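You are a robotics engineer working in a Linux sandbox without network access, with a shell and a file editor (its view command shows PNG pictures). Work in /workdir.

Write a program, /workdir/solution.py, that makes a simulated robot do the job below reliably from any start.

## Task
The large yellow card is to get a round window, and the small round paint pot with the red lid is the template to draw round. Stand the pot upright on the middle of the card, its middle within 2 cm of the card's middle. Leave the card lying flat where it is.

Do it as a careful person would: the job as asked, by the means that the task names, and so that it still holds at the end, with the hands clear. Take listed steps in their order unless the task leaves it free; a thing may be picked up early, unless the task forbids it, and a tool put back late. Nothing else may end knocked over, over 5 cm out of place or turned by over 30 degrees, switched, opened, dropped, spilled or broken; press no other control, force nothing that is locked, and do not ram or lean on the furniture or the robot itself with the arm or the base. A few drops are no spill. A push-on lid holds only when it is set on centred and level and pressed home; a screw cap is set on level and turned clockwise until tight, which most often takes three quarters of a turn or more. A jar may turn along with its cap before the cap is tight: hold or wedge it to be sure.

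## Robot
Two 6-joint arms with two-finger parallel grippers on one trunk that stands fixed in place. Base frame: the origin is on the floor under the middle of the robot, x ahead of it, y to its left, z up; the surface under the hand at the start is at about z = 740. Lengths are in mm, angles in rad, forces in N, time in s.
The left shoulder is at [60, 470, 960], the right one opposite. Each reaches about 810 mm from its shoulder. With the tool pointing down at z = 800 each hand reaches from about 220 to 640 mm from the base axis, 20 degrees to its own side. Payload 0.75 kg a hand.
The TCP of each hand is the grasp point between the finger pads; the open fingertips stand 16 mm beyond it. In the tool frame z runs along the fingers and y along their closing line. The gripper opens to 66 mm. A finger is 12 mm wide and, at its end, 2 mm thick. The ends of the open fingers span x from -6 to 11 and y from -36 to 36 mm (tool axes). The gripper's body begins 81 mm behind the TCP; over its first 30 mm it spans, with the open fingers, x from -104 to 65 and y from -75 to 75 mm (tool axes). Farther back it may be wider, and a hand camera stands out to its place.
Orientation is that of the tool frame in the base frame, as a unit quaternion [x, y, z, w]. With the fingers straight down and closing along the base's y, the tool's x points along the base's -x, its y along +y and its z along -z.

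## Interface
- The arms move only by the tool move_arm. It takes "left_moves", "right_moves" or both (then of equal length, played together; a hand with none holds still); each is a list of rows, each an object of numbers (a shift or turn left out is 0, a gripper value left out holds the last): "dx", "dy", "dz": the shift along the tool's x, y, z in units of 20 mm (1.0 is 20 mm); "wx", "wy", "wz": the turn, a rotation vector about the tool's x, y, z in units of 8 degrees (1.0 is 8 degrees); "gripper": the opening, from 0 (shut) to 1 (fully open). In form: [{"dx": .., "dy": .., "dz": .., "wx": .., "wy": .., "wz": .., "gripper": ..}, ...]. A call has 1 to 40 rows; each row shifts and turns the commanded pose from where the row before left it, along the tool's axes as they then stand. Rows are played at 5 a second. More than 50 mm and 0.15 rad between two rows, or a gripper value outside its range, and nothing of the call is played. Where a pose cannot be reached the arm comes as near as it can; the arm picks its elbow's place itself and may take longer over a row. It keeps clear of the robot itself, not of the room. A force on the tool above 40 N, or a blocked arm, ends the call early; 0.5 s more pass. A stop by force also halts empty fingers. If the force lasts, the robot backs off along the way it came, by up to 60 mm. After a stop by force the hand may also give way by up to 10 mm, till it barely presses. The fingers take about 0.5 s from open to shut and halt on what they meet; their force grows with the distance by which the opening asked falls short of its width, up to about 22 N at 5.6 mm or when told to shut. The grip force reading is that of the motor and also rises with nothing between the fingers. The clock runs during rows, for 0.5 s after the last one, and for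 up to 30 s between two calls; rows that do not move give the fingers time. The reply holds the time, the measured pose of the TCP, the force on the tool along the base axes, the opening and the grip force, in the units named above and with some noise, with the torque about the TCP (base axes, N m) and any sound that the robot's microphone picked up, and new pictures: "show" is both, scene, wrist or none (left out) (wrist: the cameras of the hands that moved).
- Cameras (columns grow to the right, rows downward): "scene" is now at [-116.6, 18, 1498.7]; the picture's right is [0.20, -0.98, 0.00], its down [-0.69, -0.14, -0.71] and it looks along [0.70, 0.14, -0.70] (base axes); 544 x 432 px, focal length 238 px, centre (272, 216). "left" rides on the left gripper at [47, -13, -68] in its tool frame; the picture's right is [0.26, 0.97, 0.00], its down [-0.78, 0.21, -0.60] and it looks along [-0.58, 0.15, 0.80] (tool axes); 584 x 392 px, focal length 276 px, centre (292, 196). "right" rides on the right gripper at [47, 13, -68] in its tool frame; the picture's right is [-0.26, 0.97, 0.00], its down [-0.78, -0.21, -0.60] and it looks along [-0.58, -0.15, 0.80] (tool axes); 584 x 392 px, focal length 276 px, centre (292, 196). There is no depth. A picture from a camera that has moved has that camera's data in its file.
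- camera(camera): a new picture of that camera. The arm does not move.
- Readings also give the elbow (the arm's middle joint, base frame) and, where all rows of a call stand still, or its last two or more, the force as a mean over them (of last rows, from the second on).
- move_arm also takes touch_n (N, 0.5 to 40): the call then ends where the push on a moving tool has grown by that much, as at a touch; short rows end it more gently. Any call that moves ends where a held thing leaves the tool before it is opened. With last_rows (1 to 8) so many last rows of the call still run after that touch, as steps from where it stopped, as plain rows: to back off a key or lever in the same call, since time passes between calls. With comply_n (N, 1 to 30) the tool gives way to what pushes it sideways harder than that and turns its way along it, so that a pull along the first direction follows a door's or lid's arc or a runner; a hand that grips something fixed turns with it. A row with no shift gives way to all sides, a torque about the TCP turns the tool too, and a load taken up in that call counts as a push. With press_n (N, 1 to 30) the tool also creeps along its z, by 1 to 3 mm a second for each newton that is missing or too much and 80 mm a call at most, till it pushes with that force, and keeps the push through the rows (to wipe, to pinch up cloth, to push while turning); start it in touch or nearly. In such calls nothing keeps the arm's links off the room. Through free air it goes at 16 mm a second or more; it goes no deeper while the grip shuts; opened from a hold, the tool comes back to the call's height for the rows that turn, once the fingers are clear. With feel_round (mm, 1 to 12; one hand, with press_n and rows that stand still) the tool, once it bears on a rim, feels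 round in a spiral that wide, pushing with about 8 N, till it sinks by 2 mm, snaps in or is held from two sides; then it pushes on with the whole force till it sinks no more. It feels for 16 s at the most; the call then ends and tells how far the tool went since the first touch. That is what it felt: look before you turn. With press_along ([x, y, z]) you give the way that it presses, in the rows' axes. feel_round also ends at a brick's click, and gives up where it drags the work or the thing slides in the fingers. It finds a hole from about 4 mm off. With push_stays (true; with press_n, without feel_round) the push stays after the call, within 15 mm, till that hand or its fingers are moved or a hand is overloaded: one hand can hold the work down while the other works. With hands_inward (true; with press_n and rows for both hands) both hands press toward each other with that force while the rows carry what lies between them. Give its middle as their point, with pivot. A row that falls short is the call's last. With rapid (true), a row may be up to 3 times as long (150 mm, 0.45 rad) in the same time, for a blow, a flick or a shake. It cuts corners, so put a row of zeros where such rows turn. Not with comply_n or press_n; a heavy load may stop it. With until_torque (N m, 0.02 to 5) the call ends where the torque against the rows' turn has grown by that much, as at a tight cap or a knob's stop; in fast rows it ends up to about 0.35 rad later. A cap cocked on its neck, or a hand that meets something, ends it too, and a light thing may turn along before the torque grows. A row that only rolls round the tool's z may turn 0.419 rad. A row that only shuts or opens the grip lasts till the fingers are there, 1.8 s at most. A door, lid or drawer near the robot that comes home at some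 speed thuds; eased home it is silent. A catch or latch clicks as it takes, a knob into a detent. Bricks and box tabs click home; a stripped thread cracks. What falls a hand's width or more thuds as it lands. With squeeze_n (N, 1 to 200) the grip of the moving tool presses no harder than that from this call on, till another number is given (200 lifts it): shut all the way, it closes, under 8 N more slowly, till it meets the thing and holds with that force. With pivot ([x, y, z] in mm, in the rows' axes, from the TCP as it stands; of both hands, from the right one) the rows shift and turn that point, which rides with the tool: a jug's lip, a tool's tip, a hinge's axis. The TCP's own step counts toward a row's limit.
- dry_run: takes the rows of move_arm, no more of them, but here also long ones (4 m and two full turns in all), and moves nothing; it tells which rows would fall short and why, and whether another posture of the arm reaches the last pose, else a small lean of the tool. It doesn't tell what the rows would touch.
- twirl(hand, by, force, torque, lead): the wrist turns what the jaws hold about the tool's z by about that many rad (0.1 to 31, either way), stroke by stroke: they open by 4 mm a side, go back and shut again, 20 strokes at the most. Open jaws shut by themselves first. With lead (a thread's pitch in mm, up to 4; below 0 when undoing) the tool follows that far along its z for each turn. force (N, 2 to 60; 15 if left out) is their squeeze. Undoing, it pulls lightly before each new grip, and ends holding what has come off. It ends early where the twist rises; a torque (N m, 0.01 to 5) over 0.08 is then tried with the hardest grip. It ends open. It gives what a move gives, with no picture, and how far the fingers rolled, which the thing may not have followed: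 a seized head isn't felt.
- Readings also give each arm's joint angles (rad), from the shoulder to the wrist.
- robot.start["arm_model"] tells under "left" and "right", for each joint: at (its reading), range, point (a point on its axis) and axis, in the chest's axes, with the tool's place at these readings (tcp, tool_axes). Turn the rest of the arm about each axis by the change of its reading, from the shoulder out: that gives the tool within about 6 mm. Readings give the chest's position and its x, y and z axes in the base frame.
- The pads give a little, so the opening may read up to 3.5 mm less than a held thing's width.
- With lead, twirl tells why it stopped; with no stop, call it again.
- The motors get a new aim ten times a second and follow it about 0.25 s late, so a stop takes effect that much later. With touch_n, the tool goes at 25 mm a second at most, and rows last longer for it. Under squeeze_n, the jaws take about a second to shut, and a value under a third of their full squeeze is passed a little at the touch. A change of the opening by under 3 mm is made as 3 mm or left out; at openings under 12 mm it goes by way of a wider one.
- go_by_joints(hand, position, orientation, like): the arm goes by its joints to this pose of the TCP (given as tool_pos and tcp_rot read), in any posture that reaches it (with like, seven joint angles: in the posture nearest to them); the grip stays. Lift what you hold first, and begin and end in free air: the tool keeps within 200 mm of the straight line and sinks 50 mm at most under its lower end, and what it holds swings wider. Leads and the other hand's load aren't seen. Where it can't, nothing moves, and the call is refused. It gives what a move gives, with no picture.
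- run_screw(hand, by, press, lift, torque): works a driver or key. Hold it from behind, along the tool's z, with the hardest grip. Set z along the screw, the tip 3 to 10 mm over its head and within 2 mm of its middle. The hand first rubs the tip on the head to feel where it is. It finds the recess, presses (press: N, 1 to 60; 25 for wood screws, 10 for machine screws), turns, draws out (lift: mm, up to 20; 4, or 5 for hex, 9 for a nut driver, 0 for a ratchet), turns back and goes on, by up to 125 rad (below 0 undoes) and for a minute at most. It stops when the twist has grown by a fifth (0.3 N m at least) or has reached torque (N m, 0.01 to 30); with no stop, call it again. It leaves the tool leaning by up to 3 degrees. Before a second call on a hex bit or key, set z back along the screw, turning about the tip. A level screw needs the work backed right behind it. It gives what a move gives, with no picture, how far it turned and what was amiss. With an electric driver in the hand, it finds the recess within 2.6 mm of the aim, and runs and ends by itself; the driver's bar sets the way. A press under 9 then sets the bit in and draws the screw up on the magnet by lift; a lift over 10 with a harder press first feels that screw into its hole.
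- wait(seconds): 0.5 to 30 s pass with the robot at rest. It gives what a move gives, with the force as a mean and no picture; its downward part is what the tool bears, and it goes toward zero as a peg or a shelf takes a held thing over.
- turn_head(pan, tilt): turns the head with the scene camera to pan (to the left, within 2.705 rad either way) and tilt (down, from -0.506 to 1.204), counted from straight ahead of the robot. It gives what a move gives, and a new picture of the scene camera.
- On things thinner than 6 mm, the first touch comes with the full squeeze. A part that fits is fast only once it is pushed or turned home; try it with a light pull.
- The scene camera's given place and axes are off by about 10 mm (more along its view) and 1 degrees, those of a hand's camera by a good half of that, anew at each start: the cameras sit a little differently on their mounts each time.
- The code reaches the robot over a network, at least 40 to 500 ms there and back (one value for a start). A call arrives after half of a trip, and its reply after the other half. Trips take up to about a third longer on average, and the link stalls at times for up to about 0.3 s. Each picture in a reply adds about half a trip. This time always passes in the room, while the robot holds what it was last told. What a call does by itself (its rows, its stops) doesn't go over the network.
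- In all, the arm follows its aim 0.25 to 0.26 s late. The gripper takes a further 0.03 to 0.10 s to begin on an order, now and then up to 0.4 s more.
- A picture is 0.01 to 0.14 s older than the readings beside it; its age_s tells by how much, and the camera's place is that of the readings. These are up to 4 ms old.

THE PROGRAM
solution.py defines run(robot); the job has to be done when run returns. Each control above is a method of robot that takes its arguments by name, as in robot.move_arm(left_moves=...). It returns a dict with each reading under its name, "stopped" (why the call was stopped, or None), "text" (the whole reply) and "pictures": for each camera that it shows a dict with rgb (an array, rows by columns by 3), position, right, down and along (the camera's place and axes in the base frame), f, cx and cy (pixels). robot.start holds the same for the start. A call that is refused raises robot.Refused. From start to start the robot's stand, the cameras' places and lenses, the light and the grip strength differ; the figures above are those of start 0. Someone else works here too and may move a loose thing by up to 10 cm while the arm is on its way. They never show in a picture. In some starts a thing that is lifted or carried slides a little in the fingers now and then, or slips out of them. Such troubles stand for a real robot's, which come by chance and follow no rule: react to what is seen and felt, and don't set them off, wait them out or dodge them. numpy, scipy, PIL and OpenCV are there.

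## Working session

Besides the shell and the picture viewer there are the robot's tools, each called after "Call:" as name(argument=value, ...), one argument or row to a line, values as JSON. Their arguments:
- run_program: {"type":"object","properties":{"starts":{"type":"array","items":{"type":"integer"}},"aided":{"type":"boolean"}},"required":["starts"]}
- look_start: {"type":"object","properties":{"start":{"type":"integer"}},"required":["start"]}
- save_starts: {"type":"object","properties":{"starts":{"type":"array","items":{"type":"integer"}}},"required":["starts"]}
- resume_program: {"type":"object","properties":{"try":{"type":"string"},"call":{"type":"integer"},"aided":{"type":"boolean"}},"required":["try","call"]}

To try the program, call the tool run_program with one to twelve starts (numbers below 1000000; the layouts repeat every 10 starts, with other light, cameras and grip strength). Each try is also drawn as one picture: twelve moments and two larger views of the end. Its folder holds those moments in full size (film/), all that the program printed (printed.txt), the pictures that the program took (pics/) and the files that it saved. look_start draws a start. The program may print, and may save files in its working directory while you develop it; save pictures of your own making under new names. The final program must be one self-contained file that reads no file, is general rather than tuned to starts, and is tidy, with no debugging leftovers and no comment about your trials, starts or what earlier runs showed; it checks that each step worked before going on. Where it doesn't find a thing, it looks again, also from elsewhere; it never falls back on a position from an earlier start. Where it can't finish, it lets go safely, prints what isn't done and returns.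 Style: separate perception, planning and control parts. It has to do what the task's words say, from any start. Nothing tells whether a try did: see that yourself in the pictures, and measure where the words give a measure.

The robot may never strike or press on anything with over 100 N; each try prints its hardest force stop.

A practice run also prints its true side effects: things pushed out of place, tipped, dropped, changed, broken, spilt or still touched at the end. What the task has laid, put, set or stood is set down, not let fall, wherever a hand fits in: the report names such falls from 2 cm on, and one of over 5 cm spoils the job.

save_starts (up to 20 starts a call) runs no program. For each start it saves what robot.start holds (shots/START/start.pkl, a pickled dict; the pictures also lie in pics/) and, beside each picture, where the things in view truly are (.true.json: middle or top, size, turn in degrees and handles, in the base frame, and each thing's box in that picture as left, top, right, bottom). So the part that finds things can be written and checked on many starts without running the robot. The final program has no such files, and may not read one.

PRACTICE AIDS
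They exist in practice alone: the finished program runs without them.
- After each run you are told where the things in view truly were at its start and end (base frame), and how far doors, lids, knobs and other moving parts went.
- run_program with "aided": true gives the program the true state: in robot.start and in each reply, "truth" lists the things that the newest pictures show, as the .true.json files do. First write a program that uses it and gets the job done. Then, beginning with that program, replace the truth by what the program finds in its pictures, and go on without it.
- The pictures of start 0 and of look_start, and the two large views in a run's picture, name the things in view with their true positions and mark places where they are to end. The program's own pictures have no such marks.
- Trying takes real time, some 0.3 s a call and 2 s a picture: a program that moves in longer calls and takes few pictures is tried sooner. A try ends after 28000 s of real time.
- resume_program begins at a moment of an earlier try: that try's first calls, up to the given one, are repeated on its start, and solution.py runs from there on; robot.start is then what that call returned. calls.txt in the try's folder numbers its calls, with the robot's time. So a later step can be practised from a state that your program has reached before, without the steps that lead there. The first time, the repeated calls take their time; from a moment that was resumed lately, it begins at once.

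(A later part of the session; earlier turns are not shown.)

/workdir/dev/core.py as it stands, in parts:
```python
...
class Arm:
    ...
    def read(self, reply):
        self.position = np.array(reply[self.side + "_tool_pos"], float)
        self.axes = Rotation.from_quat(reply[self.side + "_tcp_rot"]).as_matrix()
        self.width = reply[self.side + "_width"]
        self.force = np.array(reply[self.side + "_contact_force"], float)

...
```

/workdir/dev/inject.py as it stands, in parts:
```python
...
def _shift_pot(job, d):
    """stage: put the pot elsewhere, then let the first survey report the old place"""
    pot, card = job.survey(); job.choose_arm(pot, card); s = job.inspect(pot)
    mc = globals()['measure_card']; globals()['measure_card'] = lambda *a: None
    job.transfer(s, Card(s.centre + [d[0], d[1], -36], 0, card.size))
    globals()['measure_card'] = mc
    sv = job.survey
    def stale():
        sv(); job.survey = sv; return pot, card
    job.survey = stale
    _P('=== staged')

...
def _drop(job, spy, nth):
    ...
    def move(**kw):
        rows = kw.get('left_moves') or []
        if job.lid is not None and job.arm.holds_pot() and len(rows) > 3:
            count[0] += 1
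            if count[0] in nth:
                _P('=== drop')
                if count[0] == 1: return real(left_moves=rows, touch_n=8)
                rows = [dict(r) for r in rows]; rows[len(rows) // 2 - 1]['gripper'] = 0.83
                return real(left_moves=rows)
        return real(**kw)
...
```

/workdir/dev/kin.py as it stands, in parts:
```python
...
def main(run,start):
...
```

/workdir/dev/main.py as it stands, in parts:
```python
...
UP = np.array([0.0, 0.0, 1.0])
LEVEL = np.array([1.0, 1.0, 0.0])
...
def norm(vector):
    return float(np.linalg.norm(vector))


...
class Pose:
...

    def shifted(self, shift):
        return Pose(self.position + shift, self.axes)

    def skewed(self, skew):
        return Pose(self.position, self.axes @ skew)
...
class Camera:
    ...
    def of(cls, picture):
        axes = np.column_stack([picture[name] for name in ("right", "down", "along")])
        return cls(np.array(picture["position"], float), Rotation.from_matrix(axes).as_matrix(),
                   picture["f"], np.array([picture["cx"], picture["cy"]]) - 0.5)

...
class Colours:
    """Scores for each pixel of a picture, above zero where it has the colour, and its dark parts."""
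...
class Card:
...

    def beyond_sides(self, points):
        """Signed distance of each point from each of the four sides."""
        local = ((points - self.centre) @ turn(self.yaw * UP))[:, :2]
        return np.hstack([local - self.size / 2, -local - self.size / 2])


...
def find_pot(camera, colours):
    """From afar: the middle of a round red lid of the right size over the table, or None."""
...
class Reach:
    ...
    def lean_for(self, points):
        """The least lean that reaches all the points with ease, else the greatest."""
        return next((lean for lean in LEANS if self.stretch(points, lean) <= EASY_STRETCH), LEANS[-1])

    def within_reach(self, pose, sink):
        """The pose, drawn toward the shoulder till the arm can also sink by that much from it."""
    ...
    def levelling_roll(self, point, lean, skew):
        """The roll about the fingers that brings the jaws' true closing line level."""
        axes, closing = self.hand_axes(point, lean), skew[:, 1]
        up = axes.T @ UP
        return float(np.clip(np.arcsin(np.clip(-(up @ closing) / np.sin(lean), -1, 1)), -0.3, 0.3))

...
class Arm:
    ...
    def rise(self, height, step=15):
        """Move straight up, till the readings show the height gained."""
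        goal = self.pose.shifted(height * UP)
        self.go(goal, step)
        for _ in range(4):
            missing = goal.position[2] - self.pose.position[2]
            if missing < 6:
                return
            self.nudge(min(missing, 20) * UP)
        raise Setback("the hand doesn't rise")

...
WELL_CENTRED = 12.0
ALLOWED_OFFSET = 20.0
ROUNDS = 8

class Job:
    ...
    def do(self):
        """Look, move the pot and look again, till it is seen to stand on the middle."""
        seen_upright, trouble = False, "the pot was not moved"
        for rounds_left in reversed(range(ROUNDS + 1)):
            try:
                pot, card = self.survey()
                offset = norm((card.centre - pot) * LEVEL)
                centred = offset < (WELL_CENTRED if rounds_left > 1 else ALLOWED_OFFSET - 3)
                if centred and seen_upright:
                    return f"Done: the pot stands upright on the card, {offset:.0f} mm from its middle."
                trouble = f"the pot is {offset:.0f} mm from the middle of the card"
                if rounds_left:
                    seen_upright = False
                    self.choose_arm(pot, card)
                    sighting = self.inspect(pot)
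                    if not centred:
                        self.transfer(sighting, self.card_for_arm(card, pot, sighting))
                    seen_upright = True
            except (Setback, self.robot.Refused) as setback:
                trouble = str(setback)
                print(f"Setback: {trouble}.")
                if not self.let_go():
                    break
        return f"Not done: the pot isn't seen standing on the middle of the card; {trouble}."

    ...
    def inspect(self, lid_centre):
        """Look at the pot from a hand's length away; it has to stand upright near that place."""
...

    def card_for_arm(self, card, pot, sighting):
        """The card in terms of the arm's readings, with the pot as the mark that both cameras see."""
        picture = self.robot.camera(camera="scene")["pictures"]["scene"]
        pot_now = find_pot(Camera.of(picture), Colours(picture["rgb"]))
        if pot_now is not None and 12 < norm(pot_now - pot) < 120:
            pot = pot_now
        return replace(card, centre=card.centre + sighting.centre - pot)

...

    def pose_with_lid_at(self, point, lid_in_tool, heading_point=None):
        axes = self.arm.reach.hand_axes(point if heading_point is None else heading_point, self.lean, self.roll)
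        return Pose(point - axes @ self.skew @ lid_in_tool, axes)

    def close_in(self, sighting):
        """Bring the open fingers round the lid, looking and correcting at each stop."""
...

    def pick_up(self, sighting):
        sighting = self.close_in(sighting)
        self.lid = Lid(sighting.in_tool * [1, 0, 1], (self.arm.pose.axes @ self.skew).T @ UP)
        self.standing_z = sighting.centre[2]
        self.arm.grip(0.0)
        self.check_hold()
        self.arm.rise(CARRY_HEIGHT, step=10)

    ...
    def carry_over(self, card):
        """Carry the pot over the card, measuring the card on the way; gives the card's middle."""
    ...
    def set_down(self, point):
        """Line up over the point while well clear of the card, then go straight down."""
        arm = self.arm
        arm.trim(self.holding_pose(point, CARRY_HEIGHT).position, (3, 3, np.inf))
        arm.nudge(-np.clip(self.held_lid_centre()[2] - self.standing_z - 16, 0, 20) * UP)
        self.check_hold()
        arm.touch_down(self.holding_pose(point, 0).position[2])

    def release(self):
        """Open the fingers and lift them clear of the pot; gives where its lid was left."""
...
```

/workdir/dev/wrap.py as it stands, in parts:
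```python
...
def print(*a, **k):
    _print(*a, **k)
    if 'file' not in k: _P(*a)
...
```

```bash
cd /workdir && python3 - <<'E'
import pickle,numpy as np
np.set_printoptions(precision=1,suppress=True)
r=pickle.load(open('dev/reg_new.pkl','rb'));b=pickle.load(open('dev/reg_base.pkl','rb'))
for k in r:
    if k[0] in('011_start10','007_start0','010_start2'): print(k,r[k],b.get(k))
E
python3 dev/t7.py 007_start0:29 010_start2:26 010_start2:67 010_start2:69 009_start909:22 009_start1010:28
```

```text
('007_start0', 5, 'open') [ -5.3 -10.9 141. ] [ -5.3 -10.9 141. ]
('007_start0', 8, 'open') [10.9  6.1 66. ] [10.9  6.1 66. ]
('007_start0', 11, 'open') [ 5.3  0.4 62.3] [ 5.3  0.4 62.3]
('007_start0', 15, 'open') [ 2.8 -0.5 40.2] [ 2.8 -0.5 40.2]
('007_start0', 17, 'open') [-0.3 -0.6 20.5] [-0.3 -0.6 20.5]
('007_start0', 20, 'open') [ 1.6 -1.  -7.1] [ 1.6 -1.  -7.1]
('007_start0', 22, 'held') [ 1.8  0.2 -7.4] [ 1.9  0.2 -7.6]
('007_start0', 25, 'held') [ 1.7  0.3 -7.5] [ 1.7  0.3 -7.5]
('007_start0', 27, 'held') [ 1.8  0.2 -7.6] [ 1.9  0.2 -7.6]
('007_start0', 29, 'held') [ 2.2  0.4 -6.1] [  3.6  -1.2 -10.1]
('007_start0', 31, 'held') [ 2.1  0.1 -7.7] [ 2.1  0.1 -7.7]
('007_start0', 42, 'open') [-21.  -16.9 164.8] [-21.  -16.9 164.8]
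('010_start2', 5, 'open') [-39.7   7.6 160.5] None
('010_start2', 8, 'open') [ 7.1  6.  61.5] None
('010_start2', 11, 'open') [ 3.8 -1.5 58. ] None
('010_start2', 13, 'open') [ 3.4 -0.8 40.8] None
('010_start2', 16, 'open') [ 3.8 -1.1 17.7] None
('010_start2', 19, 'open') [ 3.4  0.5 -6.1] None
('010_start2', 21, 'held') [ 4.   0.1 -7. ] None
('010_start2', 24, 'held') [ 5.7  1.6 -1.3] None
('010_start2', 26, 'held') [ 6.  -0.1 -9.9] None
('010_start2', 28, 'held') [ 5.1 -0.4 -8.8] None
('010_start2', 38, 'open') [-22.7  -4.9 162.6] None
('010_start2', 42, 'open') [-124.5  -49.3  189.7] None
('010_start2', 47, 'open') [-39.8   6.9 161.9] None
('010_start2', 50, 'open') [10.4  3.6 62.2] None
('010_start2', 53, 'open') [ 3.8 -1.1 39.9] None
('010_start2', 55, 'open') [ 3.  -0.4 17.2] None
('010_start2', 58, 'open') [ 3.6 -0.9 -4.7] None
('010_start2', 60, 'held') [ 6.2  0.5 -3.9] None
('010_start2', 63, 'held') [ 6.2  0.6 -3.9] None
('010_start2', 65, 'held') [ 6.2  0.1 -3.5] None
('010_start2', 67, 'held') [ 6.4 -0.1 -4.6] None
('010_start2', 69, 'held') [ 6.5 -0.3 -5.1] None
('010_start2', 81, 'open') [-34.3  -4.9 169.6] None
('011_start10', 5, 'open') [-42.9 -11.8 157.3] None
('011_start10', 8, 'open') [11.3 13.8 63.5] None
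('011_start10', 11, 'open') [ 1.5 -1.6 56.2] None
('011_start10', 13, 'open') [ 2.9 -1.9 40.7] None
('011_start10', 15, 'open') [ 2.  -1.2 18.5] None
('011_start10', 18, 'open') [ 3.8 -0.8 -5.9] None
007_start0:29 48.1 [(array([ 2.2,  0.4, -6.1]), array([ 5.8,  1.8, 57. ])), (array([  3.6,  -1.2, -10.1]), array([ 6.2,  4.6, 56.8]))]
010_start2:26 47.9 [(array([ 6. , -0.1, -9.9]), array([ 3.3, -0.8, 57.2]))]
010_start2:67 48.5 [(array([ 4.2, -0.2, -6.8]), array([-0.4,  3. , 57.2])), (array([ 3.8,  0.7, -5.1]), array([ 0.4,  2.5, 57.2]))]
010_start2:69 48.5 [(array([ 4. , -0.4, -7.9]), array([-2.6,  3.7, 57.1]))]
009_start909:22 48.4 [(array([ 1.4,  0. , -5.9]), array([ 0.2, -0.7, 57.3]))]
009_start1010:28 47.8 [(array([ 2.6,  0.8, -7.6]), array([ 3.3,  3.2, 57.1])), (array([  4.1,  -0.7, -10.2]), array([ 4.8,  4. , 57. ]))]
```

View /workdir/dev/z.png

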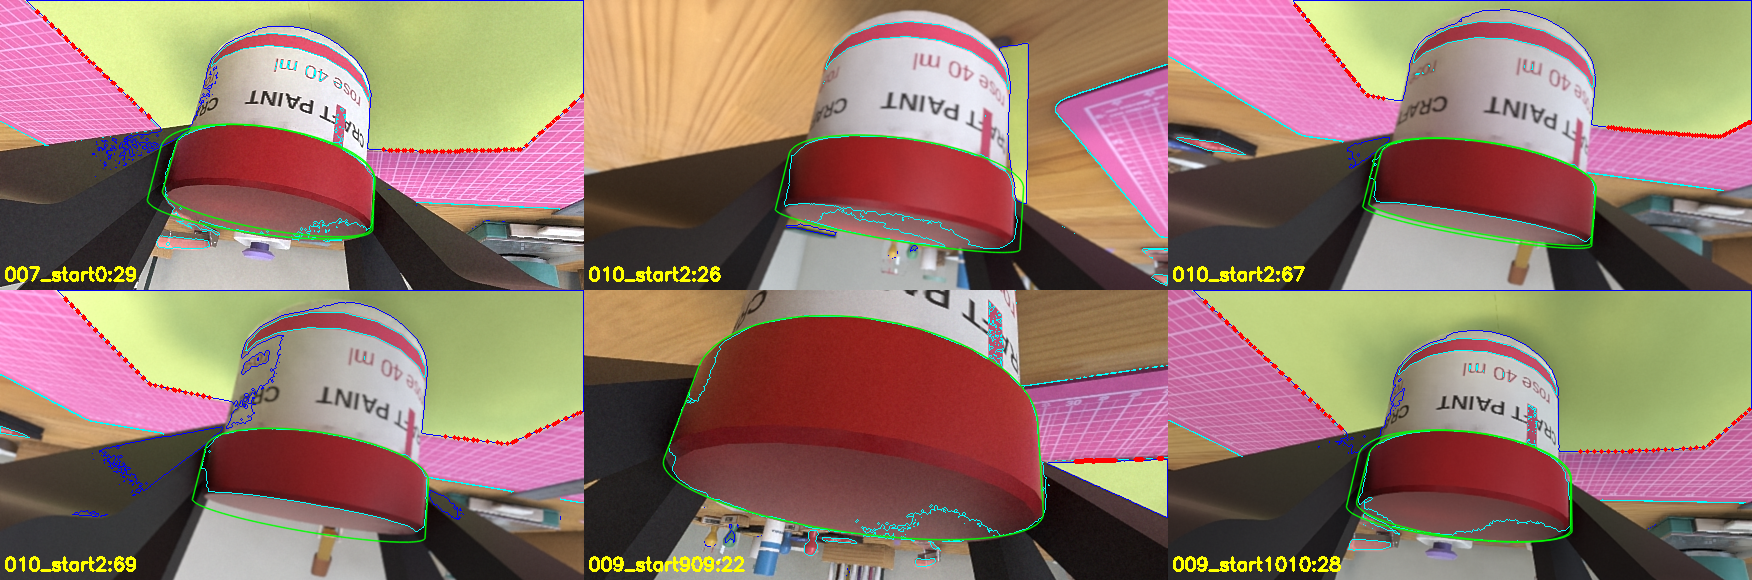

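```bash
cd /workdir && grep -v "^sight\|^find\|^calib" runs/011_start6/trace.txt | cut -c1-260 | awk 'NR>18' | head -130
```

```text
   #19 move_arm t=25.8 l [438.3, 4.6, 776.8] F [-7.3, 12.8, 5.2] w 48.4 
   #20 move_arm t=26.6 l [438.4, 4.5, 776.8] F [-6.8, 11.4, 6.0] w 48.4 
   #21 move_arm t=28.4 l [438.9, 5.2, 795.6] F [6.6, -12.6, -10.4] w 48.4 
   #22 move_arm t=29.2 l [439.0, 5.0, 804.7] F [7.8, -11.7, -10.4] w 48.4 
   #23 move_arm t=29.9 l [438.9, 5.1, 804.8] F [7.5, -11.4, -10.7] w 48.4 
   #24 move_arm t=33.8 l [604.5, 69.9, 804.4] F [-16.4, 14.7, 5.4] w 48.4 
   #25 move_arm t=34.6 l [604.8, 69.9, 804.5] F [-16.0, 13.5, 4.9] w 48.4 
   #26 move_arm t=37.0 l [693.4, 118.6, 802.4] F [-29.8, 16.1, 3.4] w 48.4 
   #27 move_arm t=37.8 l [693.6, 118.5, 802.5] F [-28.6, 14.7, 3.3] w 48.4 
measure_card [639.9 145.1 742.5] [198.8 149.1] moved [-8.2 -3.3 -0.1] card-lid [-46.1  23.8 -62.5] truth ([688.0, 126.0, 805.0], 1)
   #28 move_arm t=38.7 l [695.4, 115.8, 802.7] F [-30.1, 18.3, 3.4] w 48.4 
   #29 move_arm t=39.5 l [692.2, 115.7, 796.4] F [17.1, -8.8, -1.2] w 48.4 
   #30 move_arm t=40.4 l [692.0, 115.4, 796.1] F [-14.1, 9.3, 4.4] w 48.4 
   #31 move_arm t=41.2 l [692.0, 115.3, 796.2] F [-13.1, 9.0, 3.6] w 48.4 
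   #32 move_arm t=42.1 l [691.6, 115.1, 794.6] F [-24.8, 14.1, 6.2] w 48.4 
   #33 move_arm t=42.8 l [692.3, 114.6, 790.9] F [-26.9, 15.9, 5.5] w 48.4 
   #34 move_arm t=43.6 l [693.0, 114.0, 789.8] F [-11.8, 6.4, 5.1] w 48.4 
   #35 move_arm t=44.5 l [693.3, 113.7, 787.7] F [-5.4, 3.2, 5.1] w 48.4 
   #36 move_arm t=45.3 l [692.5, 114.0, 779.9] F [-28.5, 16.4, 6.2] w 48.4 
   #37 move_arm t=46.0 l [692.8, 113.9, 779.2] F [-15.1, 8.8, 5.6] w 48.4 
   #38 move_arm t=46.8 l [692.9, 113.8, 776.3] F [-15.4, 9.5, 6.2] w 48.4 
   #39 move_arm t=47.7 l [693.6, 113.4, 776.2] F [-9.8, 6.6, 5.5] w 48.4 
   #40 move_arm t=48.5 l [694.5, 112.6, 776.3] F [-7.3, 5.5, 7.6] w 48.4 
   #41 move_arm t=49.2 l [694.4, 112.6, 776.2] F [20.8, -11.5, -1.2] w 48.4 
   #42 move_arm t=50.4 l [692.4, 114.2, 771.4] F [14.1, -7.5, -2.1] w 66.0 
   #43 move_arm t=52.4 l [693.6, 112.8, 825.8] F [20.1, -11.4, -7.2] w 66.0 
   #44 move_arm t=54.1 l [618.0, 154.7, 911.8] F [0.3, 0.4, -7.9] w 66.0 
   #45 move_arm t=54.9 l [617.8, 155.0, 912.7] F [2.5, -0.4, -7.6] w 66.0 
   #46 move_arm t=59.0 l [300.9, 369.2, 1028.6] F [11.6, -6.5, 3.9] w 66.0 
   #47 turn_head t=60.0 l [300.4, 369.3, 1028.4] F [12.0, -4.3, 2.3] w 66.0 
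   #48 move_arm t=63.9 l [605.8, 160.9, 908.8] F [-25.3, 15.5, -3.4] w 66.0 
   #49 move_arm t=64.7 l [606.0, 160.7, 908.9] F [-24.9, 15.0, -3.7] w 66.0 
   #51 move_arm t=67.5 l [660.9, 143.2, 821.0] F [-1.5, 1.4, 4.5] w 66.0 
   #52 move_arm t=68.3 l [660.8, 143.0, 820.6] F [-1.7, -0.2, 4.8] w 66.0 
   #53 move_arm t=69.2 l [654.9, 133.3, 818.1] F [-19.3, 13.7, 4.5] w 66.0 
   #54 move_arm t=69.9 l [655.0, 133.3, 818.0] F [-18.7, 13.2, 3.8] w 66.0 
   #55 move_arm t=71.2 l [666.5, 126.2, 805.5] F [-22.3, 14.4, 4.1] w 66.0 
   #56 move_arm t=72.1 l [667.4, 126.9, 804.9] F [-23.2, 14.7, 3.8] w 66.0 
   #57 move_arm t=72.9 l [667.6, 126.8, 805.0] F [-22.4, 13.0, 4.2] w 66.0 
   #58 move_arm t=74.3 l [680.0, 121.4, 789.9] F [-26.1, 15.1, 5.4] w 66.0 
   #59 move_arm t=75.1 l [680.4, 121.3, 789.9] F [-24.8, 14.1, 5.6] w 66.0 
   #60 move_arm t=76.4 l [693.5, 114.1, 776.4] F [-29.8, 16.8, 6.3] w 66.0 
   #61 move_arm t=77.2 l [694.0, 114.0, 776.5] F [-29.2, 17.2, 5.2] w 66.0 
   #62 move_arm t=79.0 l [694.4, 114.4, 776.9] F [-20.6, 12.0, 5.5] w 49.0 
   #63 move_arm t=79.8 l [694.5, 114.4, 776.9] F [-19.2, 11.5, 5.3] w 49.0 
   #64 move_arm t=81.7 l [691.7, 116.6, 780.4] F [15.5, -10.2, -11.6] w 49.0 
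   #65 move_arm t=82.7 l [693.2, 115.9, 803.7] F [30.1, -19.2, -9.0] w 49.0 
   #66 move_arm t=83.4 l [693.0, 116.1, 803.6] F [28.8, -18.4, -9.8] w 49.0 
   #67 move_arm t=84.5 l [701.7, 124.0, 817.2] F [33.8, -17.7, -8.0] w 49.0 
   #68 move_arm t=85.3 l [701.7, 124.1, 817.1] F [27.2, -15.5, -6.5] w 49.0 
measure_card NONE truth ([697.0, 131.0, 819.0], 1)
   #69 move_arm t=86.3 l [705.5, 122.0, 821.8] F [16.2, -8.6, 0.9] w 49.0 
   #70 move_arm t=87.1 l [705.5, 122.1, 821.6] F [11.2, -6.3, 0.8] w 49.0 
   #71 move_arm t=88.0 l [705.8, 122.0, 821.8] F [-3.7, 1.9, 1.9] w 49.0 
   #72 move_arm t=88.8 l [706.1, 121.9, 820.2] F [-15.8, 8.1, 5.1] w 49.0 
   #73 move_arm t=89.5 l [705.9, 122.0, 816.5] F [-15.9, 9.1, 4.8] w 49.0 
   #74 move_arm t=90.3 l [705.7, 122.3, 813.4] F [-17.7, 9.3, 4.7] w 49.0 
   #75 move_arm t=91.1 l [705.7, 122.2, 808.9] F [-19.2, 9.8, 5.0] w 49.0 
   #76 move_arm t=91.8 l [706.1, 122.2, 806.6] F [-12.2, 6.5, 4.9] w 49.0 
   #77 move_arm t=92.6 l [705.5, 122.2, 802.0] F [-18.4, 9.9, 5.7] w 49.0 
   #78 move_arm t=93.4 l [706.1, 122.1, 800.9] F [-9.4, 6.0, 3.8] w 49.0 
   #79 move_arm t=94.1 l [705.7, 122.1, 797.6] F [-11.7, 5.4, 3.9] w 49.0 
   #80 move_arm t=94.9 l [705.0, 122.6, 791.6] F [-21.2, 11.5, 5.5] w 49.0 
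   #81 move_arm t=95.7 l [704.5, 122.8, 786.7] F [-27.0, 13.9, 5.9] w 49.0 
   #82 move_arm t=96.4 l [704.5, 122.9, 782.4] F [-27.9, 14.5, 6.8] w 49.0 
   #83 move_arm t=97.2 l [704.8, 122.8, 779.9] F [-26.6, 14.9, 6.2] w 49.0 
   #84 move_arm t=98.1 l [705.6, 122.4, 777.6] F [-26.5, 13.6, 6.9] w 49.0 
   #85 move_arm t=98.8 l [706.6, 122.2, 777.7] F [-26.4, 14.6, 10.2] w 49.0 
   #86 move_arm t=99.7 l [707.2, 121.8, 777.7] F [-25.5, 14.2, 9.5] w 49.0 
   #87 move_arm t=100.5 l [707.5, 121.6, 777.6] F [-3.6, 2.7, 1.7] w 49.0 
   #88 move_arm t=101.7 l [706.9, 121.9, 776.7] F [-14.3, 7.5, 2.4] w 66.0 
   #89 move_arm t=103.9 l [710.7, 118.6, 842.3] F [22.0, -12.1, -7.0] w 66.0 
   #90 move_arm t=105.8 l [634.1, 163.0, 921.6] F [0.1, 0.6, -8.2] w 66.0 
   #91 move_arm t=106.6 l [634.3, 162.8, 923.4] F [15.5, -7.9, -3.6] w 66.0 
   #92 move_arm t=110.7 l [300.7, 369.3, 1033.3] F [11.6, -7.0, 3.8] w 66.0 
   #93 turn_head t=111.7 l [300.2, 369.6, 1033.1] F [9.1, -4.7, 2.4] w 66.0 
   #94 move_arm t=115.8 l [620.5, 166.8, 908.8] F [-28.0, 14.5, -4.3] w 66.0 
   #95 move_arm t=116.6 l [620.7, 166.6, 908.9] F [-27.5, 15.2, -3.7] w 66.0 
   #97 move_arm t=119.2 l [676.4, 150.2, 826.7] F [5.0, -4.1, 5.2] w 66.0 
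   #98 move_arm t=120.0 l [677.8, 153.2, 825.2] F [-0.4, -0.7, 5.2] w 66.0 
   #99 move_arm t=120.8 l [677.8, 153.3, 824.9] F [0.4, -0.2, 5.0] w 66.0 
   #100 move_arm t=121.8 l [672.2, 143.2, 823.4] F [-11.2, 7.2, 3.6] w 66.0 
   #101 move_arm t=122.6 l [671.3, 142.0, 823.4] F [-12.1, 7.9, 3.0] w 66.0 
   #102 move_arm t=123.3 l [671.3, 141.9, 823.4] F [-12.3, 7.4, 3.8] w 66.0 
   #103 move_arm t=124.6 l [681.5, 136.2, 804.7] F [-25.8, 12.3, 4.1] w 66.0 
   #104 move_arm t=125.4 l [681.8, 136.0, 804.8] F [-25.3, 13.1, 3.9] w 66.0 
   #105 move_arm t=126.6 l [696.7, 127.2, 790.6] F [-29.4, 14.8, 5.1] w 66.0 
   #106 move_arm t=127.4 l [697.8, 128.4, 790.1] F [-29.6, 14.9, 5.5] w 66.0 
   #107 move_arm t=128.2 l [697.9, 128.4, 790.2] F [-27.7, 15.3, 4.6] w 66.0 
   #108 move_arm t=129.4 l [706.6, 124.0, 781.3] F [-32.4, 16.8, 6.7] w 66.0 
Setback: the left arm's move was cut short (out of reach).
   #109 move_arm t=132.0 l [703.3, 126.5, 846.1] F [-3.1, 1.1, -8.4] w 66.0 
   #110 move_arm t=133.0 l [704.3, 125.9, 865.9] F [-5.9, 2.0, -8.6] w 66.0 
   #111 move_arm t=134.1 l [704.7, 126.0, 868.5] F [9.2, -4.7, -5.7] w 66.0 
   #112 move_arm t=135.4 l [703.4, 126.7, 877.4] F [-32.3, 17.2, -0.3] w 66.0 stopped in row 3 (left hand): the force on the tool passed its limit at 40 N (the readings are from after the stop); the commanded pose is now the measured one
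Setback: the left arm's move was cut short (stopped in row 3 (left hand): the force on the tool passed its limit at 40 N (the readings are from after the stop); the commanded pose is now the measured one).
   #113 move_arm t=136.3 l [703.5, 126.5, 877.3] F [-31.0, 16.4, 0.2] w 66.0 
   #114 move_arm t=141.1 l [301.6, 371.3, 1025.9] F [12.3, -4.0, 3.3] w 66.0 
   #115 turn_head t=142.2 l [301.1, 371.5, 1025.8] F [11.8, -4.4, 2.2] w 66.0 
   #116 move_arm t=146.1 l [618.4, 166.4, 905.4] F [-27.3, 15.3, -3.4] w 66.0 
   #117 move_arm t=146.9 l [618.5, 166.2, 905.4] F [-25.4, 14.6, -2.5] w 66.0 
   #119 move_arm t=149.5 l [675.6, 150.4, 822.7] F [-1.4, -0.5, 4.8] w 66.0 
   #120 move_arm t=150.3 l [677.3, 153.8, 821.8] F [-2.5, 0.1, 5.6] w 66.0 
   #121 move_arm t=151.0 l [677.5, 153.8, 821.8] F [3.1, -2.7, 5.1] w 66.0 
   #122 move_arm t=152.1 l [672.0, 143.7, 821.3] F [-6.0, 4.0, 3.3] w 66.0 
   #123 move_arm t=152.9 l [670.8, 141.6, 820.9] F [-5.0, 4.4, 3.4] w 66.0 
   #124 move_arm t=153.6 l [670.8, 141.6, 820.7] F [-6.0, 3.6, 3.8] w 66.0 
   #125 move_arm t=154.9 l [681.3, 135.9, 804.3] F [-24.9, 13.8, 4.5] w 66.0 
   #126 move_arm t=155.7 l [681.8, 135.4, 803.8] F [-25.2, 13.8, 4.2] w 66.0 
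   #127 move_arm t=156.9 l [696.2, 127.3, 788.2] F [-29.0, 14.9, 5.2] w 66.0 
   #128 move_arm t=157.8 l [697.7, 128.9, 787.5] F [-23.8, 11.3, 5.8] w 66.0 
   #129 move_arm t=158.6 l [697.8, 128.9, 787.6] F [-16.4, 8.3, 4.4] w 66.0 
   #130 move_arm t=159.8 l [706.4, 124.7, 778.0] F [-31.6, 17.2, 5.2] w 66.0 
Setback: the left arm's move was cut short (out of reach).
   #131 move_arm t=162.6 l [703.3, 126.8, 847.4] F [10.0, -5.8, -7.5] w 66.0 
   #132 move_arm t=163.6 l [702.3, 127.2, 863.6] F [-5.5, 2.0, -7.8] w 66.0 
   #133 move_arm t=164.3 l [703.6, 126.6, 871.9] F [-6.5, 3.1, -8.1] w 66.0 
   #134 move_arm t=165.3 l [703.9, 126.6, 872.7] F [-5.2, 2.2, -8.3] w 66.0 
   #135 move_arm t=166.4 l [701.3, 128.3, 873.3] F [-26.7, 15.0, 1.5] w 66.0 stopped in row 3 (left hand): the force on the tool passed its limit at 40 N (the readings are from after the stop); the commanded pose is now the measured one
Setback: the left arm's move was cut short (stopped in row 3 (left hand): the force on the tool passed its limit at 40 N (the readings are from after the stop); the commanded pose is now the measured one).
   #136 move_arm t=167.4 l [701.7, 128.1, 874.3] F [-27.3, 13.2, 1.8] w 66.0 
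   #137 move_arm t=172.0 l [300.2, 368.9, 1023.6] F [10.6, -6.8, 3.0] w 66.0 
   #138 turn_head t=173.0 l [299.9, 369.3, 1023.4] F [11.1, -4.8, 3.4] w 66.0 
   #139 move_arm t=176.9 l [620.0, 167.3, 908.0] F [-27.3, 14.6, -3.9] w 66.0 
   #140 move_arm t=177.7 l [620.4, 167.0, 907.9] F [-26.2, 14.7, -4.5] w 66.0 
   #142 move_arm t=180.4 l [676.1, 149.4, 823.0] F [-4.8, 2.1, 5.0] w 66.0 
   #143 move_arm t=181.1 l [678.0, 152.6, 823.1] F [4.3, -3.5, 4.6] w 66.0 
   #144 move_arm t=181.9 l [678.1, 153.0, 822.8] F [4.7, -4.1, 4.0] w 66.0 
   #145 move_arm t=182.9 l [673.5, 143.6, 822.9] F [-11.3, 7.6, 4.4] w 66.0 
   #146 move_arm t=183.7 l [672.1, 140.8, 822.5] F [-11.6, 7.1, 3.5] w 66.0 
```

```bash
cd /workdir && tail -22 runs/011_start6/trace.txt | cut -c1-260; grep -n "^find_\|Setback" runs/011_start6/trace.txt | cut -c1-150
```

```text
sight_pot [  6.2 -12.7  61.8] base [707.1 125.  775.7] skew [-2.  -0.7  2.2] truth ([704.0, 129.0, 779.0], 0)
   #167 move_arm t=212.4 l [670.4, 144.6, 820.4] F [-15.7, 9.2, 3.7] w 66.0 
   #168 move_arm t=213.2 l [669.0, 142.6, 820.3] F [-15.8, 9.4, 3.9] w 66.0 
   #169 move_arm t=213.9 l [669.0, 142.4, 820.3] F [-15.3, 9.5, 3.9] w 66.0 
sight_pot [ 4.7  0.  59.7] base [706.2 125.8 776.4] skew [-2.  -1.   2.2] truth ([704.0, 129.0, 779.0], 0)
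   #170 move_arm t=215.2 l [680.4, 136.2, 803.5] F [-24.8, 13.6, 4.7] w 66.0 
   #171 move_arm t=216.0 l [680.9, 135.8, 803.9] F [-24.1, 12.5, 4.0] w 66.0 
sight_pot [ 1.6  0.4 38.3] base [705.7 125.1 776.7] skew [-2.  -0.8  2.1] truth ([704.0, 129.0, 779.0], 0)
   #172 move_arm t=217.5 l [695.4, 127.3, 789.3] F [-28.1, 14.9, 6.0] w 66.0 
   #173 move_arm t=218.2 l [696.3, 128.9, 789.0] F [-25.3, 12.8, 5.6] w 66.0 
   #174 move_arm t=219.0 l [696.6, 129.3, 789.1] F [-23.9, 11.0, 5.0] w 66.0 
sight_pot [ 2.2 -0.8 15.5] base [705.2 124.5 776.9] skew [-1.9 -0.9  2. ] truth ([704.0, 129.0, 779.0], 0)
   #175 move_arm t=220.3 l [706.4, 124.5, 778.7] F [-31.8, 17.1, 6.2] w 66.0 
Setback: the left arm's move was cut short (out of reach).
   #176 move_arm t=223.1 l [703.5, 127.0, 846.9] F [7.4, -4.8, -7.6] w 66.0 
   #177 move_arm t=224.3 l [703.2, 127.3, 862.6] F [-3.5, 2.5, -8.0] w 66.0 
   #178 move_arm t=225.1 l [703.3, 127.2, 871.1] F [-6.1, 1.5, -8.2] w 66.0 
   #179 move_arm t=226.0 l [703.9, 126.7, 873.5] F [-6.3, 2.3, -8.4] w 66.0 
   #180 move_arm t=227.2 l [701.0, 128.8, 879.5] F [-30.3, 16.9, -0.7] w 66.0 stopped in row 4 (left hand): the force on the tool passed its limit at 40 N (the readings are from after the stop); the commanded pose is now the measured one
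Setback: the left arm's move was cut short (stopped in row 4 (left hand): the force on the tool passed its limit at 40 N (the readings are from after the stop); the commanded pose is now the measured one).
   #181 move_arm t=228.2 l [701.3, 128.4, 878.7] F [-30.5, 16.7, 0.0] w 66.0 
Not done: the pot isn't seen standing on the middle of the card; the left arm's move was cut short (stopped in row 4 (left hand): the force on the tool passed its limit at 40 N (the readings are from after the stop); the commanded pose is now the measured one)
5:find_pot [418.5   6.6 776. ] truth None
6:find_card [630.  145.4 740. ] [198.8 149.2] truth None
11:find_pot [418.7   6.7 776. ] truth ([430.0, 10.0, 776.0], 0)
65:find_pot [674.9 119.4 776. ] truth None
66:find_card [629.9 145.1 740. ] [199.1 149.1] truth None
70:find_pot [674.8 119.8 776. ] truth ([689.0, 120.0, 779.0], 0)
125:find_pot [688.5 128.4 776. ] truth None
126:find_card [628.2 146.2 740. ] [198.9 148.5] truth None
130:find_pot [688.2 128.4 776. ] truth ([704.0, 129.0, 779.0], 0)
147:Setback: the left arm's move was cut short (out of reach).
152:Setback: the left arm's move was cut short (stopped in row 3 (left hand): the force on the tool passed its limit at 40 N (the readings are from af
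156:find_pot [688.6 128.4 776. ] truth None
157:find_card [628.1 146.2 740. ] [199.  148.4] truth None
161:find_pot [688.3 128.5 776. ] truth ([704.0, 129.0, 779.0], 0)
178:Setback: the left arm's move was cut short (out of reach).
184:Setback: the left arm's move was cut short (stopped in row 3 (left hand): the force on the tool passed its limit at 40 N (the readings are from af
188:find_pot [688.5 128.2 776. ] truth None
189:find_card [628.  146.2 740. ] [199.  148.3] truth None
193:find_pot [688.4 128.5 776. ] truth ([704.0, 129.0, 779.0], 0)
211:Setback: the left arm's move was cut short (out of reach).
218:find_pot [688.6 128.3 776. ] truth None
219:find_card [628.1 146.2 740. ] [198.9 148.3] truth None
223:find_pot [688.2 128.5 776. ] truth ([704.0, 129.0, 779.0], 0)
240:Setback: the left arm's move was cut short (out of reach).
246:Setback: the left arm's move was cut short (stopped in row 4 (left hand): the force on the tool passed its limit at 40 N (the readings are from af
```

```bash
cd /workdir && sed -n 56,100p runs/011_start6/trace.txt | cut -c1-200
```

```text
   #40 move_arm t=48.5 l [694.5, 112.6, 776.3] F [-7.3, 5.5, 7.6] w 48.4 
   #41 move_arm t=49.2 l [694.4, 112.6, 776.2] F [20.8, -11.5, -1.2] w 48.4 
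   #42 move_arm t=50.4 l [692.4, 114.2, 771.4] F [14.1, -7.5, -2.1] w 66.0 
   #43 move_arm t=52.4 l [693.6, 112.8, 825.8] F [20.1, -11.4, -7.2] w 66.0 
   #44 move_arm t=54.1 l [618.0, 154.7, 911.8] F [0.3, 0.4, -7.9] w 66.0 
   #45 move_arm t=54.9 l [617.8, 155.0, 912.7] F [2.5, -0.4, -7.6] w 66.0 
sight_pot [-21.8  10.2 161.9] base [699.3 127.9 773.3] skew [-2.4 -1.   1. ] truth ([689.0, 120.0, 779.0], 0)
   #46 move_arm t=59.0 l [300.9, 369.2, 1028.6] F [11.6, -6.5, 3.9] w 66.0 
   #47 turn_head t=60.0 l [300.4, 369.3, 1028.4] F [12.0, -4.3, 2.3] w 66.0 
find_pot [674.9 119.4 776. ] truth None
find_card [629.9 145.1 740. ] [199.1 149.1] truth None
   #48 move_arm t=63.9 l [605.8, 160.9, 908.8] F [-25.3, 15.5, -3.4] w 66.0 
   #49 move_arm t=64.7 l [606.0, 160.7, 908.9] F [-24.9, 15.0, -3.7] w 66.0 
sight_pot [-36.4  12.4 164.3] base [699.2 129.1 771.8] skew [-2.3 -0.5  1. ] truth ([689.0, 120.0, 779.0], 0)
find_pot [674.8 119.8 776. ] truth ([689.0, 120.0, 779.0], 0)
   #51 move_arm t=67.5 l [660.9, 143.2, 821.0] F [-1.5, 1.4, 4.5] w 66.0 
   #52 move_arm t=68.3 l [660.8, 143.0, 820.6] F [-1.7, -0.2, 4.8] w 66.0 
sight_pot [  4.9 -12.   59.5] base [692.9 116.9 775.9] skew [-1.8 -0.5  1.9] truth ([689.0, 120.0, 779.0], 0)
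   #53 move_arm t=69.2 l [654.9, 133.3, 818.1] F [-19.3, 13.7, 4.5] w 66.0 
   #54 move_arm t=69.9 l [655.0, 133.3, 818.0] F [-18.7, 13.2, 3.8] w 66.0 
sight_pot [ 2.1 -0.5 58. ] base [692.2 117.3 776.5] skew [-1.8 -0.6  1.9] truth ([689.0, 120.0, 779.0], 0)
   #55 move_arm t=71.2 l [666.5, 126.2, 805.5] F [-22.3, 14.4, 4.1] w 66.0 
   #56 move_arm t=72.1 l [667.4, 126.9, 804.9] F [-23.2, 14.7, 3.8] w 66.0 
   #57 move_arm t=72.9 l [667.6, 126.8, 805.0] F [-22.4, 13.0, 4.2] w 66.0 
sight_pot [ 2.6  0.1 38.4] base [691.6 117.  776.6] skew [-2.  -0.6  2.1] truth ([689.0, 120.0, 779.0], 0)
   #58 move_arm t=74.3 l [680.0, 121.4, 789.9] F [-26.1, 15.1, 5.4] w 66.0 
   #59 move_arm t=75.1 l [680.4, 121.3, 789.9] F [-24.8, 14.1, 5.6] w 66.0 
sight_pot [ 1.2 -0.7 17.3] base [690.9 116.1 777. ] skew [-1.8 -0.7  1.9] truth ([689.0, 120.0, 779.0], 0)
   #60 move_arm t=76.4 l [693.5, 114.1, 776.4] F [-29.8, 16.8, 6.3] w 66.0 
   #61 move_arm t=77.2 l [694.0, 114.0, 776.5] F [-29.2, 17.2, 5.2] w 66.0 
sight_pot [ 3.7 -2.1 -7.2] base [686.  115.  778.5] skew [-2.8 -2.3  3. ] truth ([689.0, 120.0, 779.0], 0)
   #62 move_arm t=79.0 l [694.4, 114.4, 776.9] F [-20.6, 12.0, 5.5] w 49.0 
   #63 move_arm t=79.8 l [694.5, 114.4, 776.9] F [-19.2, 11.5, 5.3] w 49.0 
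sight_held_lid [ 3.7 -1.1 -6.5] axis [3.5 2.5] truth ([690.0, 121.0, 779.0], 0)
   #64 move_arm t=81.7 l [691.7, 116.6, 780.4] F [15.5, -10.2, -11.6] w 49.0 
   #65 move_arm t=82.7 l [693.2, 115.9, 803.7] F [30.1, -19.2, -9.0] w 49.0 
   #66 move_arm t=83.4 l [693.0, 116.1, 803.6] F [28.8, -18.4, -9.8] w 49.0 
sight_held_lid [ 3.2 -0.6 -5.1] axis [4.1 1.7] truth ([688.0, 122.0, 805.0], 1)
   #67 move_arm t=84.5 l [701.7, 124.0, 817.2] F [33.8, -17.7, -8.0] w 49.0 
   #68 move_arm t=85.3 l [701.7, 124.1, 817.1] F [27.2, -15.5, -6.5] w 49.0 
sight_held_lid [ 2.9 -0.2 -4.7] axis [1.5 1.9] truth ([697.0, 131.0, 819.0], 1)
measure_card NONE truth ([697.0, 131.0, 819.0], 1)
   #69 move_arm t=86.3 l [705.5, 122.0, 821.8] F [16.2, -8.6, 0.9] w 49.0 
   #70 move_arm t=87.1 l [705.5, 122.1, 821.6] F [11.2, -6.3, 0.8] w 49.0 
sight_held_lid [ 2.9 -0.2 -4.6] axis [-0.2  3. ] truth ([701.0, 129.0, 824.0], 3)
```

```bash
cd /workdir && python3 - <<'E'
s=open('dev/main.py').read()
def rep(a,b):
    global s
    assert s.count(a)==1,a
    s=s.replace(a,b)
rep('''        """Move straight up, till the readings show the height gained."""
        goal = self.pose.shifted(height * UP)
''','''        """Move up, till the readings show the height gained."""
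        goal = self.reach.within_reach(self.pose.shifted(height * UP), sink=0)
''')
rep('''ALLOWED_OFFSET = 20.0
''','''CENTRED_ENOUGH = 17.0  # the task's 20 mm, less what the camera may be off
''')
rep('''        seen_upright, trouble = False, "the pot was not moved"
''','''        seen_upright, placings, trouble = False, 0, "the pot was not moved"
''')
rep('''centred = offset < (WELL_CENTRED if rounds_left > 1 else ALLOWED_OFFSET - 3)''',
    '''centred = offset < (WELL_CENTRED if placings < 2 and rounds_left > 1 else CENTRED_ENOUGH)''')
rep('''                        self.transfer(sighting, self.card_for_arm(card, pot, sighting))
''','''                        self.transfer(sighting, self.card_from_pot(card, pot))
                        placings += 1
''')
a=s.index('    def card_for_arm(');b=s.index('    def pose_with_lid_at')
s=s[:a]+'''    def card_from_pot(self, card, pot):
        """The card as it lies from the pot's lid, the mark that both the head and the hand see."""
        picture = self.robot.camera(camera="scene")["pictures"]["scene"]
        pot_now = find_pot(Camera.of(picture), Colours(picture["rgb"]))
        if pot_now is not None and 12 < norm(pot_now - pot) < 120:
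            pot = pot_now
        return card.shifted(-pot)

    def transfer(self, sighting, card_from_pot):
        reach = self.arm.reach
        self.lean = reach.lean_for([sighting.centre, sighting.centre + card_from_pot.centre * LEVEL])
        self.roll = reach.levelling_roll(sighting.centre, self.lean, sighting.skew)
        sighting = self.close_in(sighting)
        self.pick_up(sighting)
        self.set_down(self.carry_over(card_from_pot.shifted(sighting.centre)))
        self.inspect(self.release())

'''+s[b:]
rep('''    def pick_up(self, sighting):
        sighting = self.close_in(sighting)
''','''    def pick_up(self, sighting):
''')
rep('''    def beyond_sides(self, points):''','''    def shifted(self, shift):
        return replace(self, centre=self.centre + shift)

    def beyond_sides(self, points):''')
open('dev/main.py','w').write(s)

s=open('dev/inject.py').read()
rep("Card(s.centre + [d[0], d[1], -36], 0, card.size)","Card(np.array([d[0], d[1], -36.]), 0, card.size)")
rep("""rows[len(rows) // 2 - 1]['gripper'] = 0.83
""","""rows[len(rows) // 2 - 1]['gripper'] = 0.85; rows[-1]['gripper'] = 0.0
""")
open('dev/inject.py','w').write(s)
E
cat dev/main.py dev/wrap.py dev/inject.py > solution.py; echo "_PLAN={0:('drop',(2,)),4:('drop',(3,)),6:('far',(55,-35)),10:('pot',(45,-88)),13:('card',(-60,70)),14:('pot',(-70,60))}" >> solution.py; python3 -c "import ast;ast.parse(open('/workdir/solution.py').read())"
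```

```text
(no output)
```

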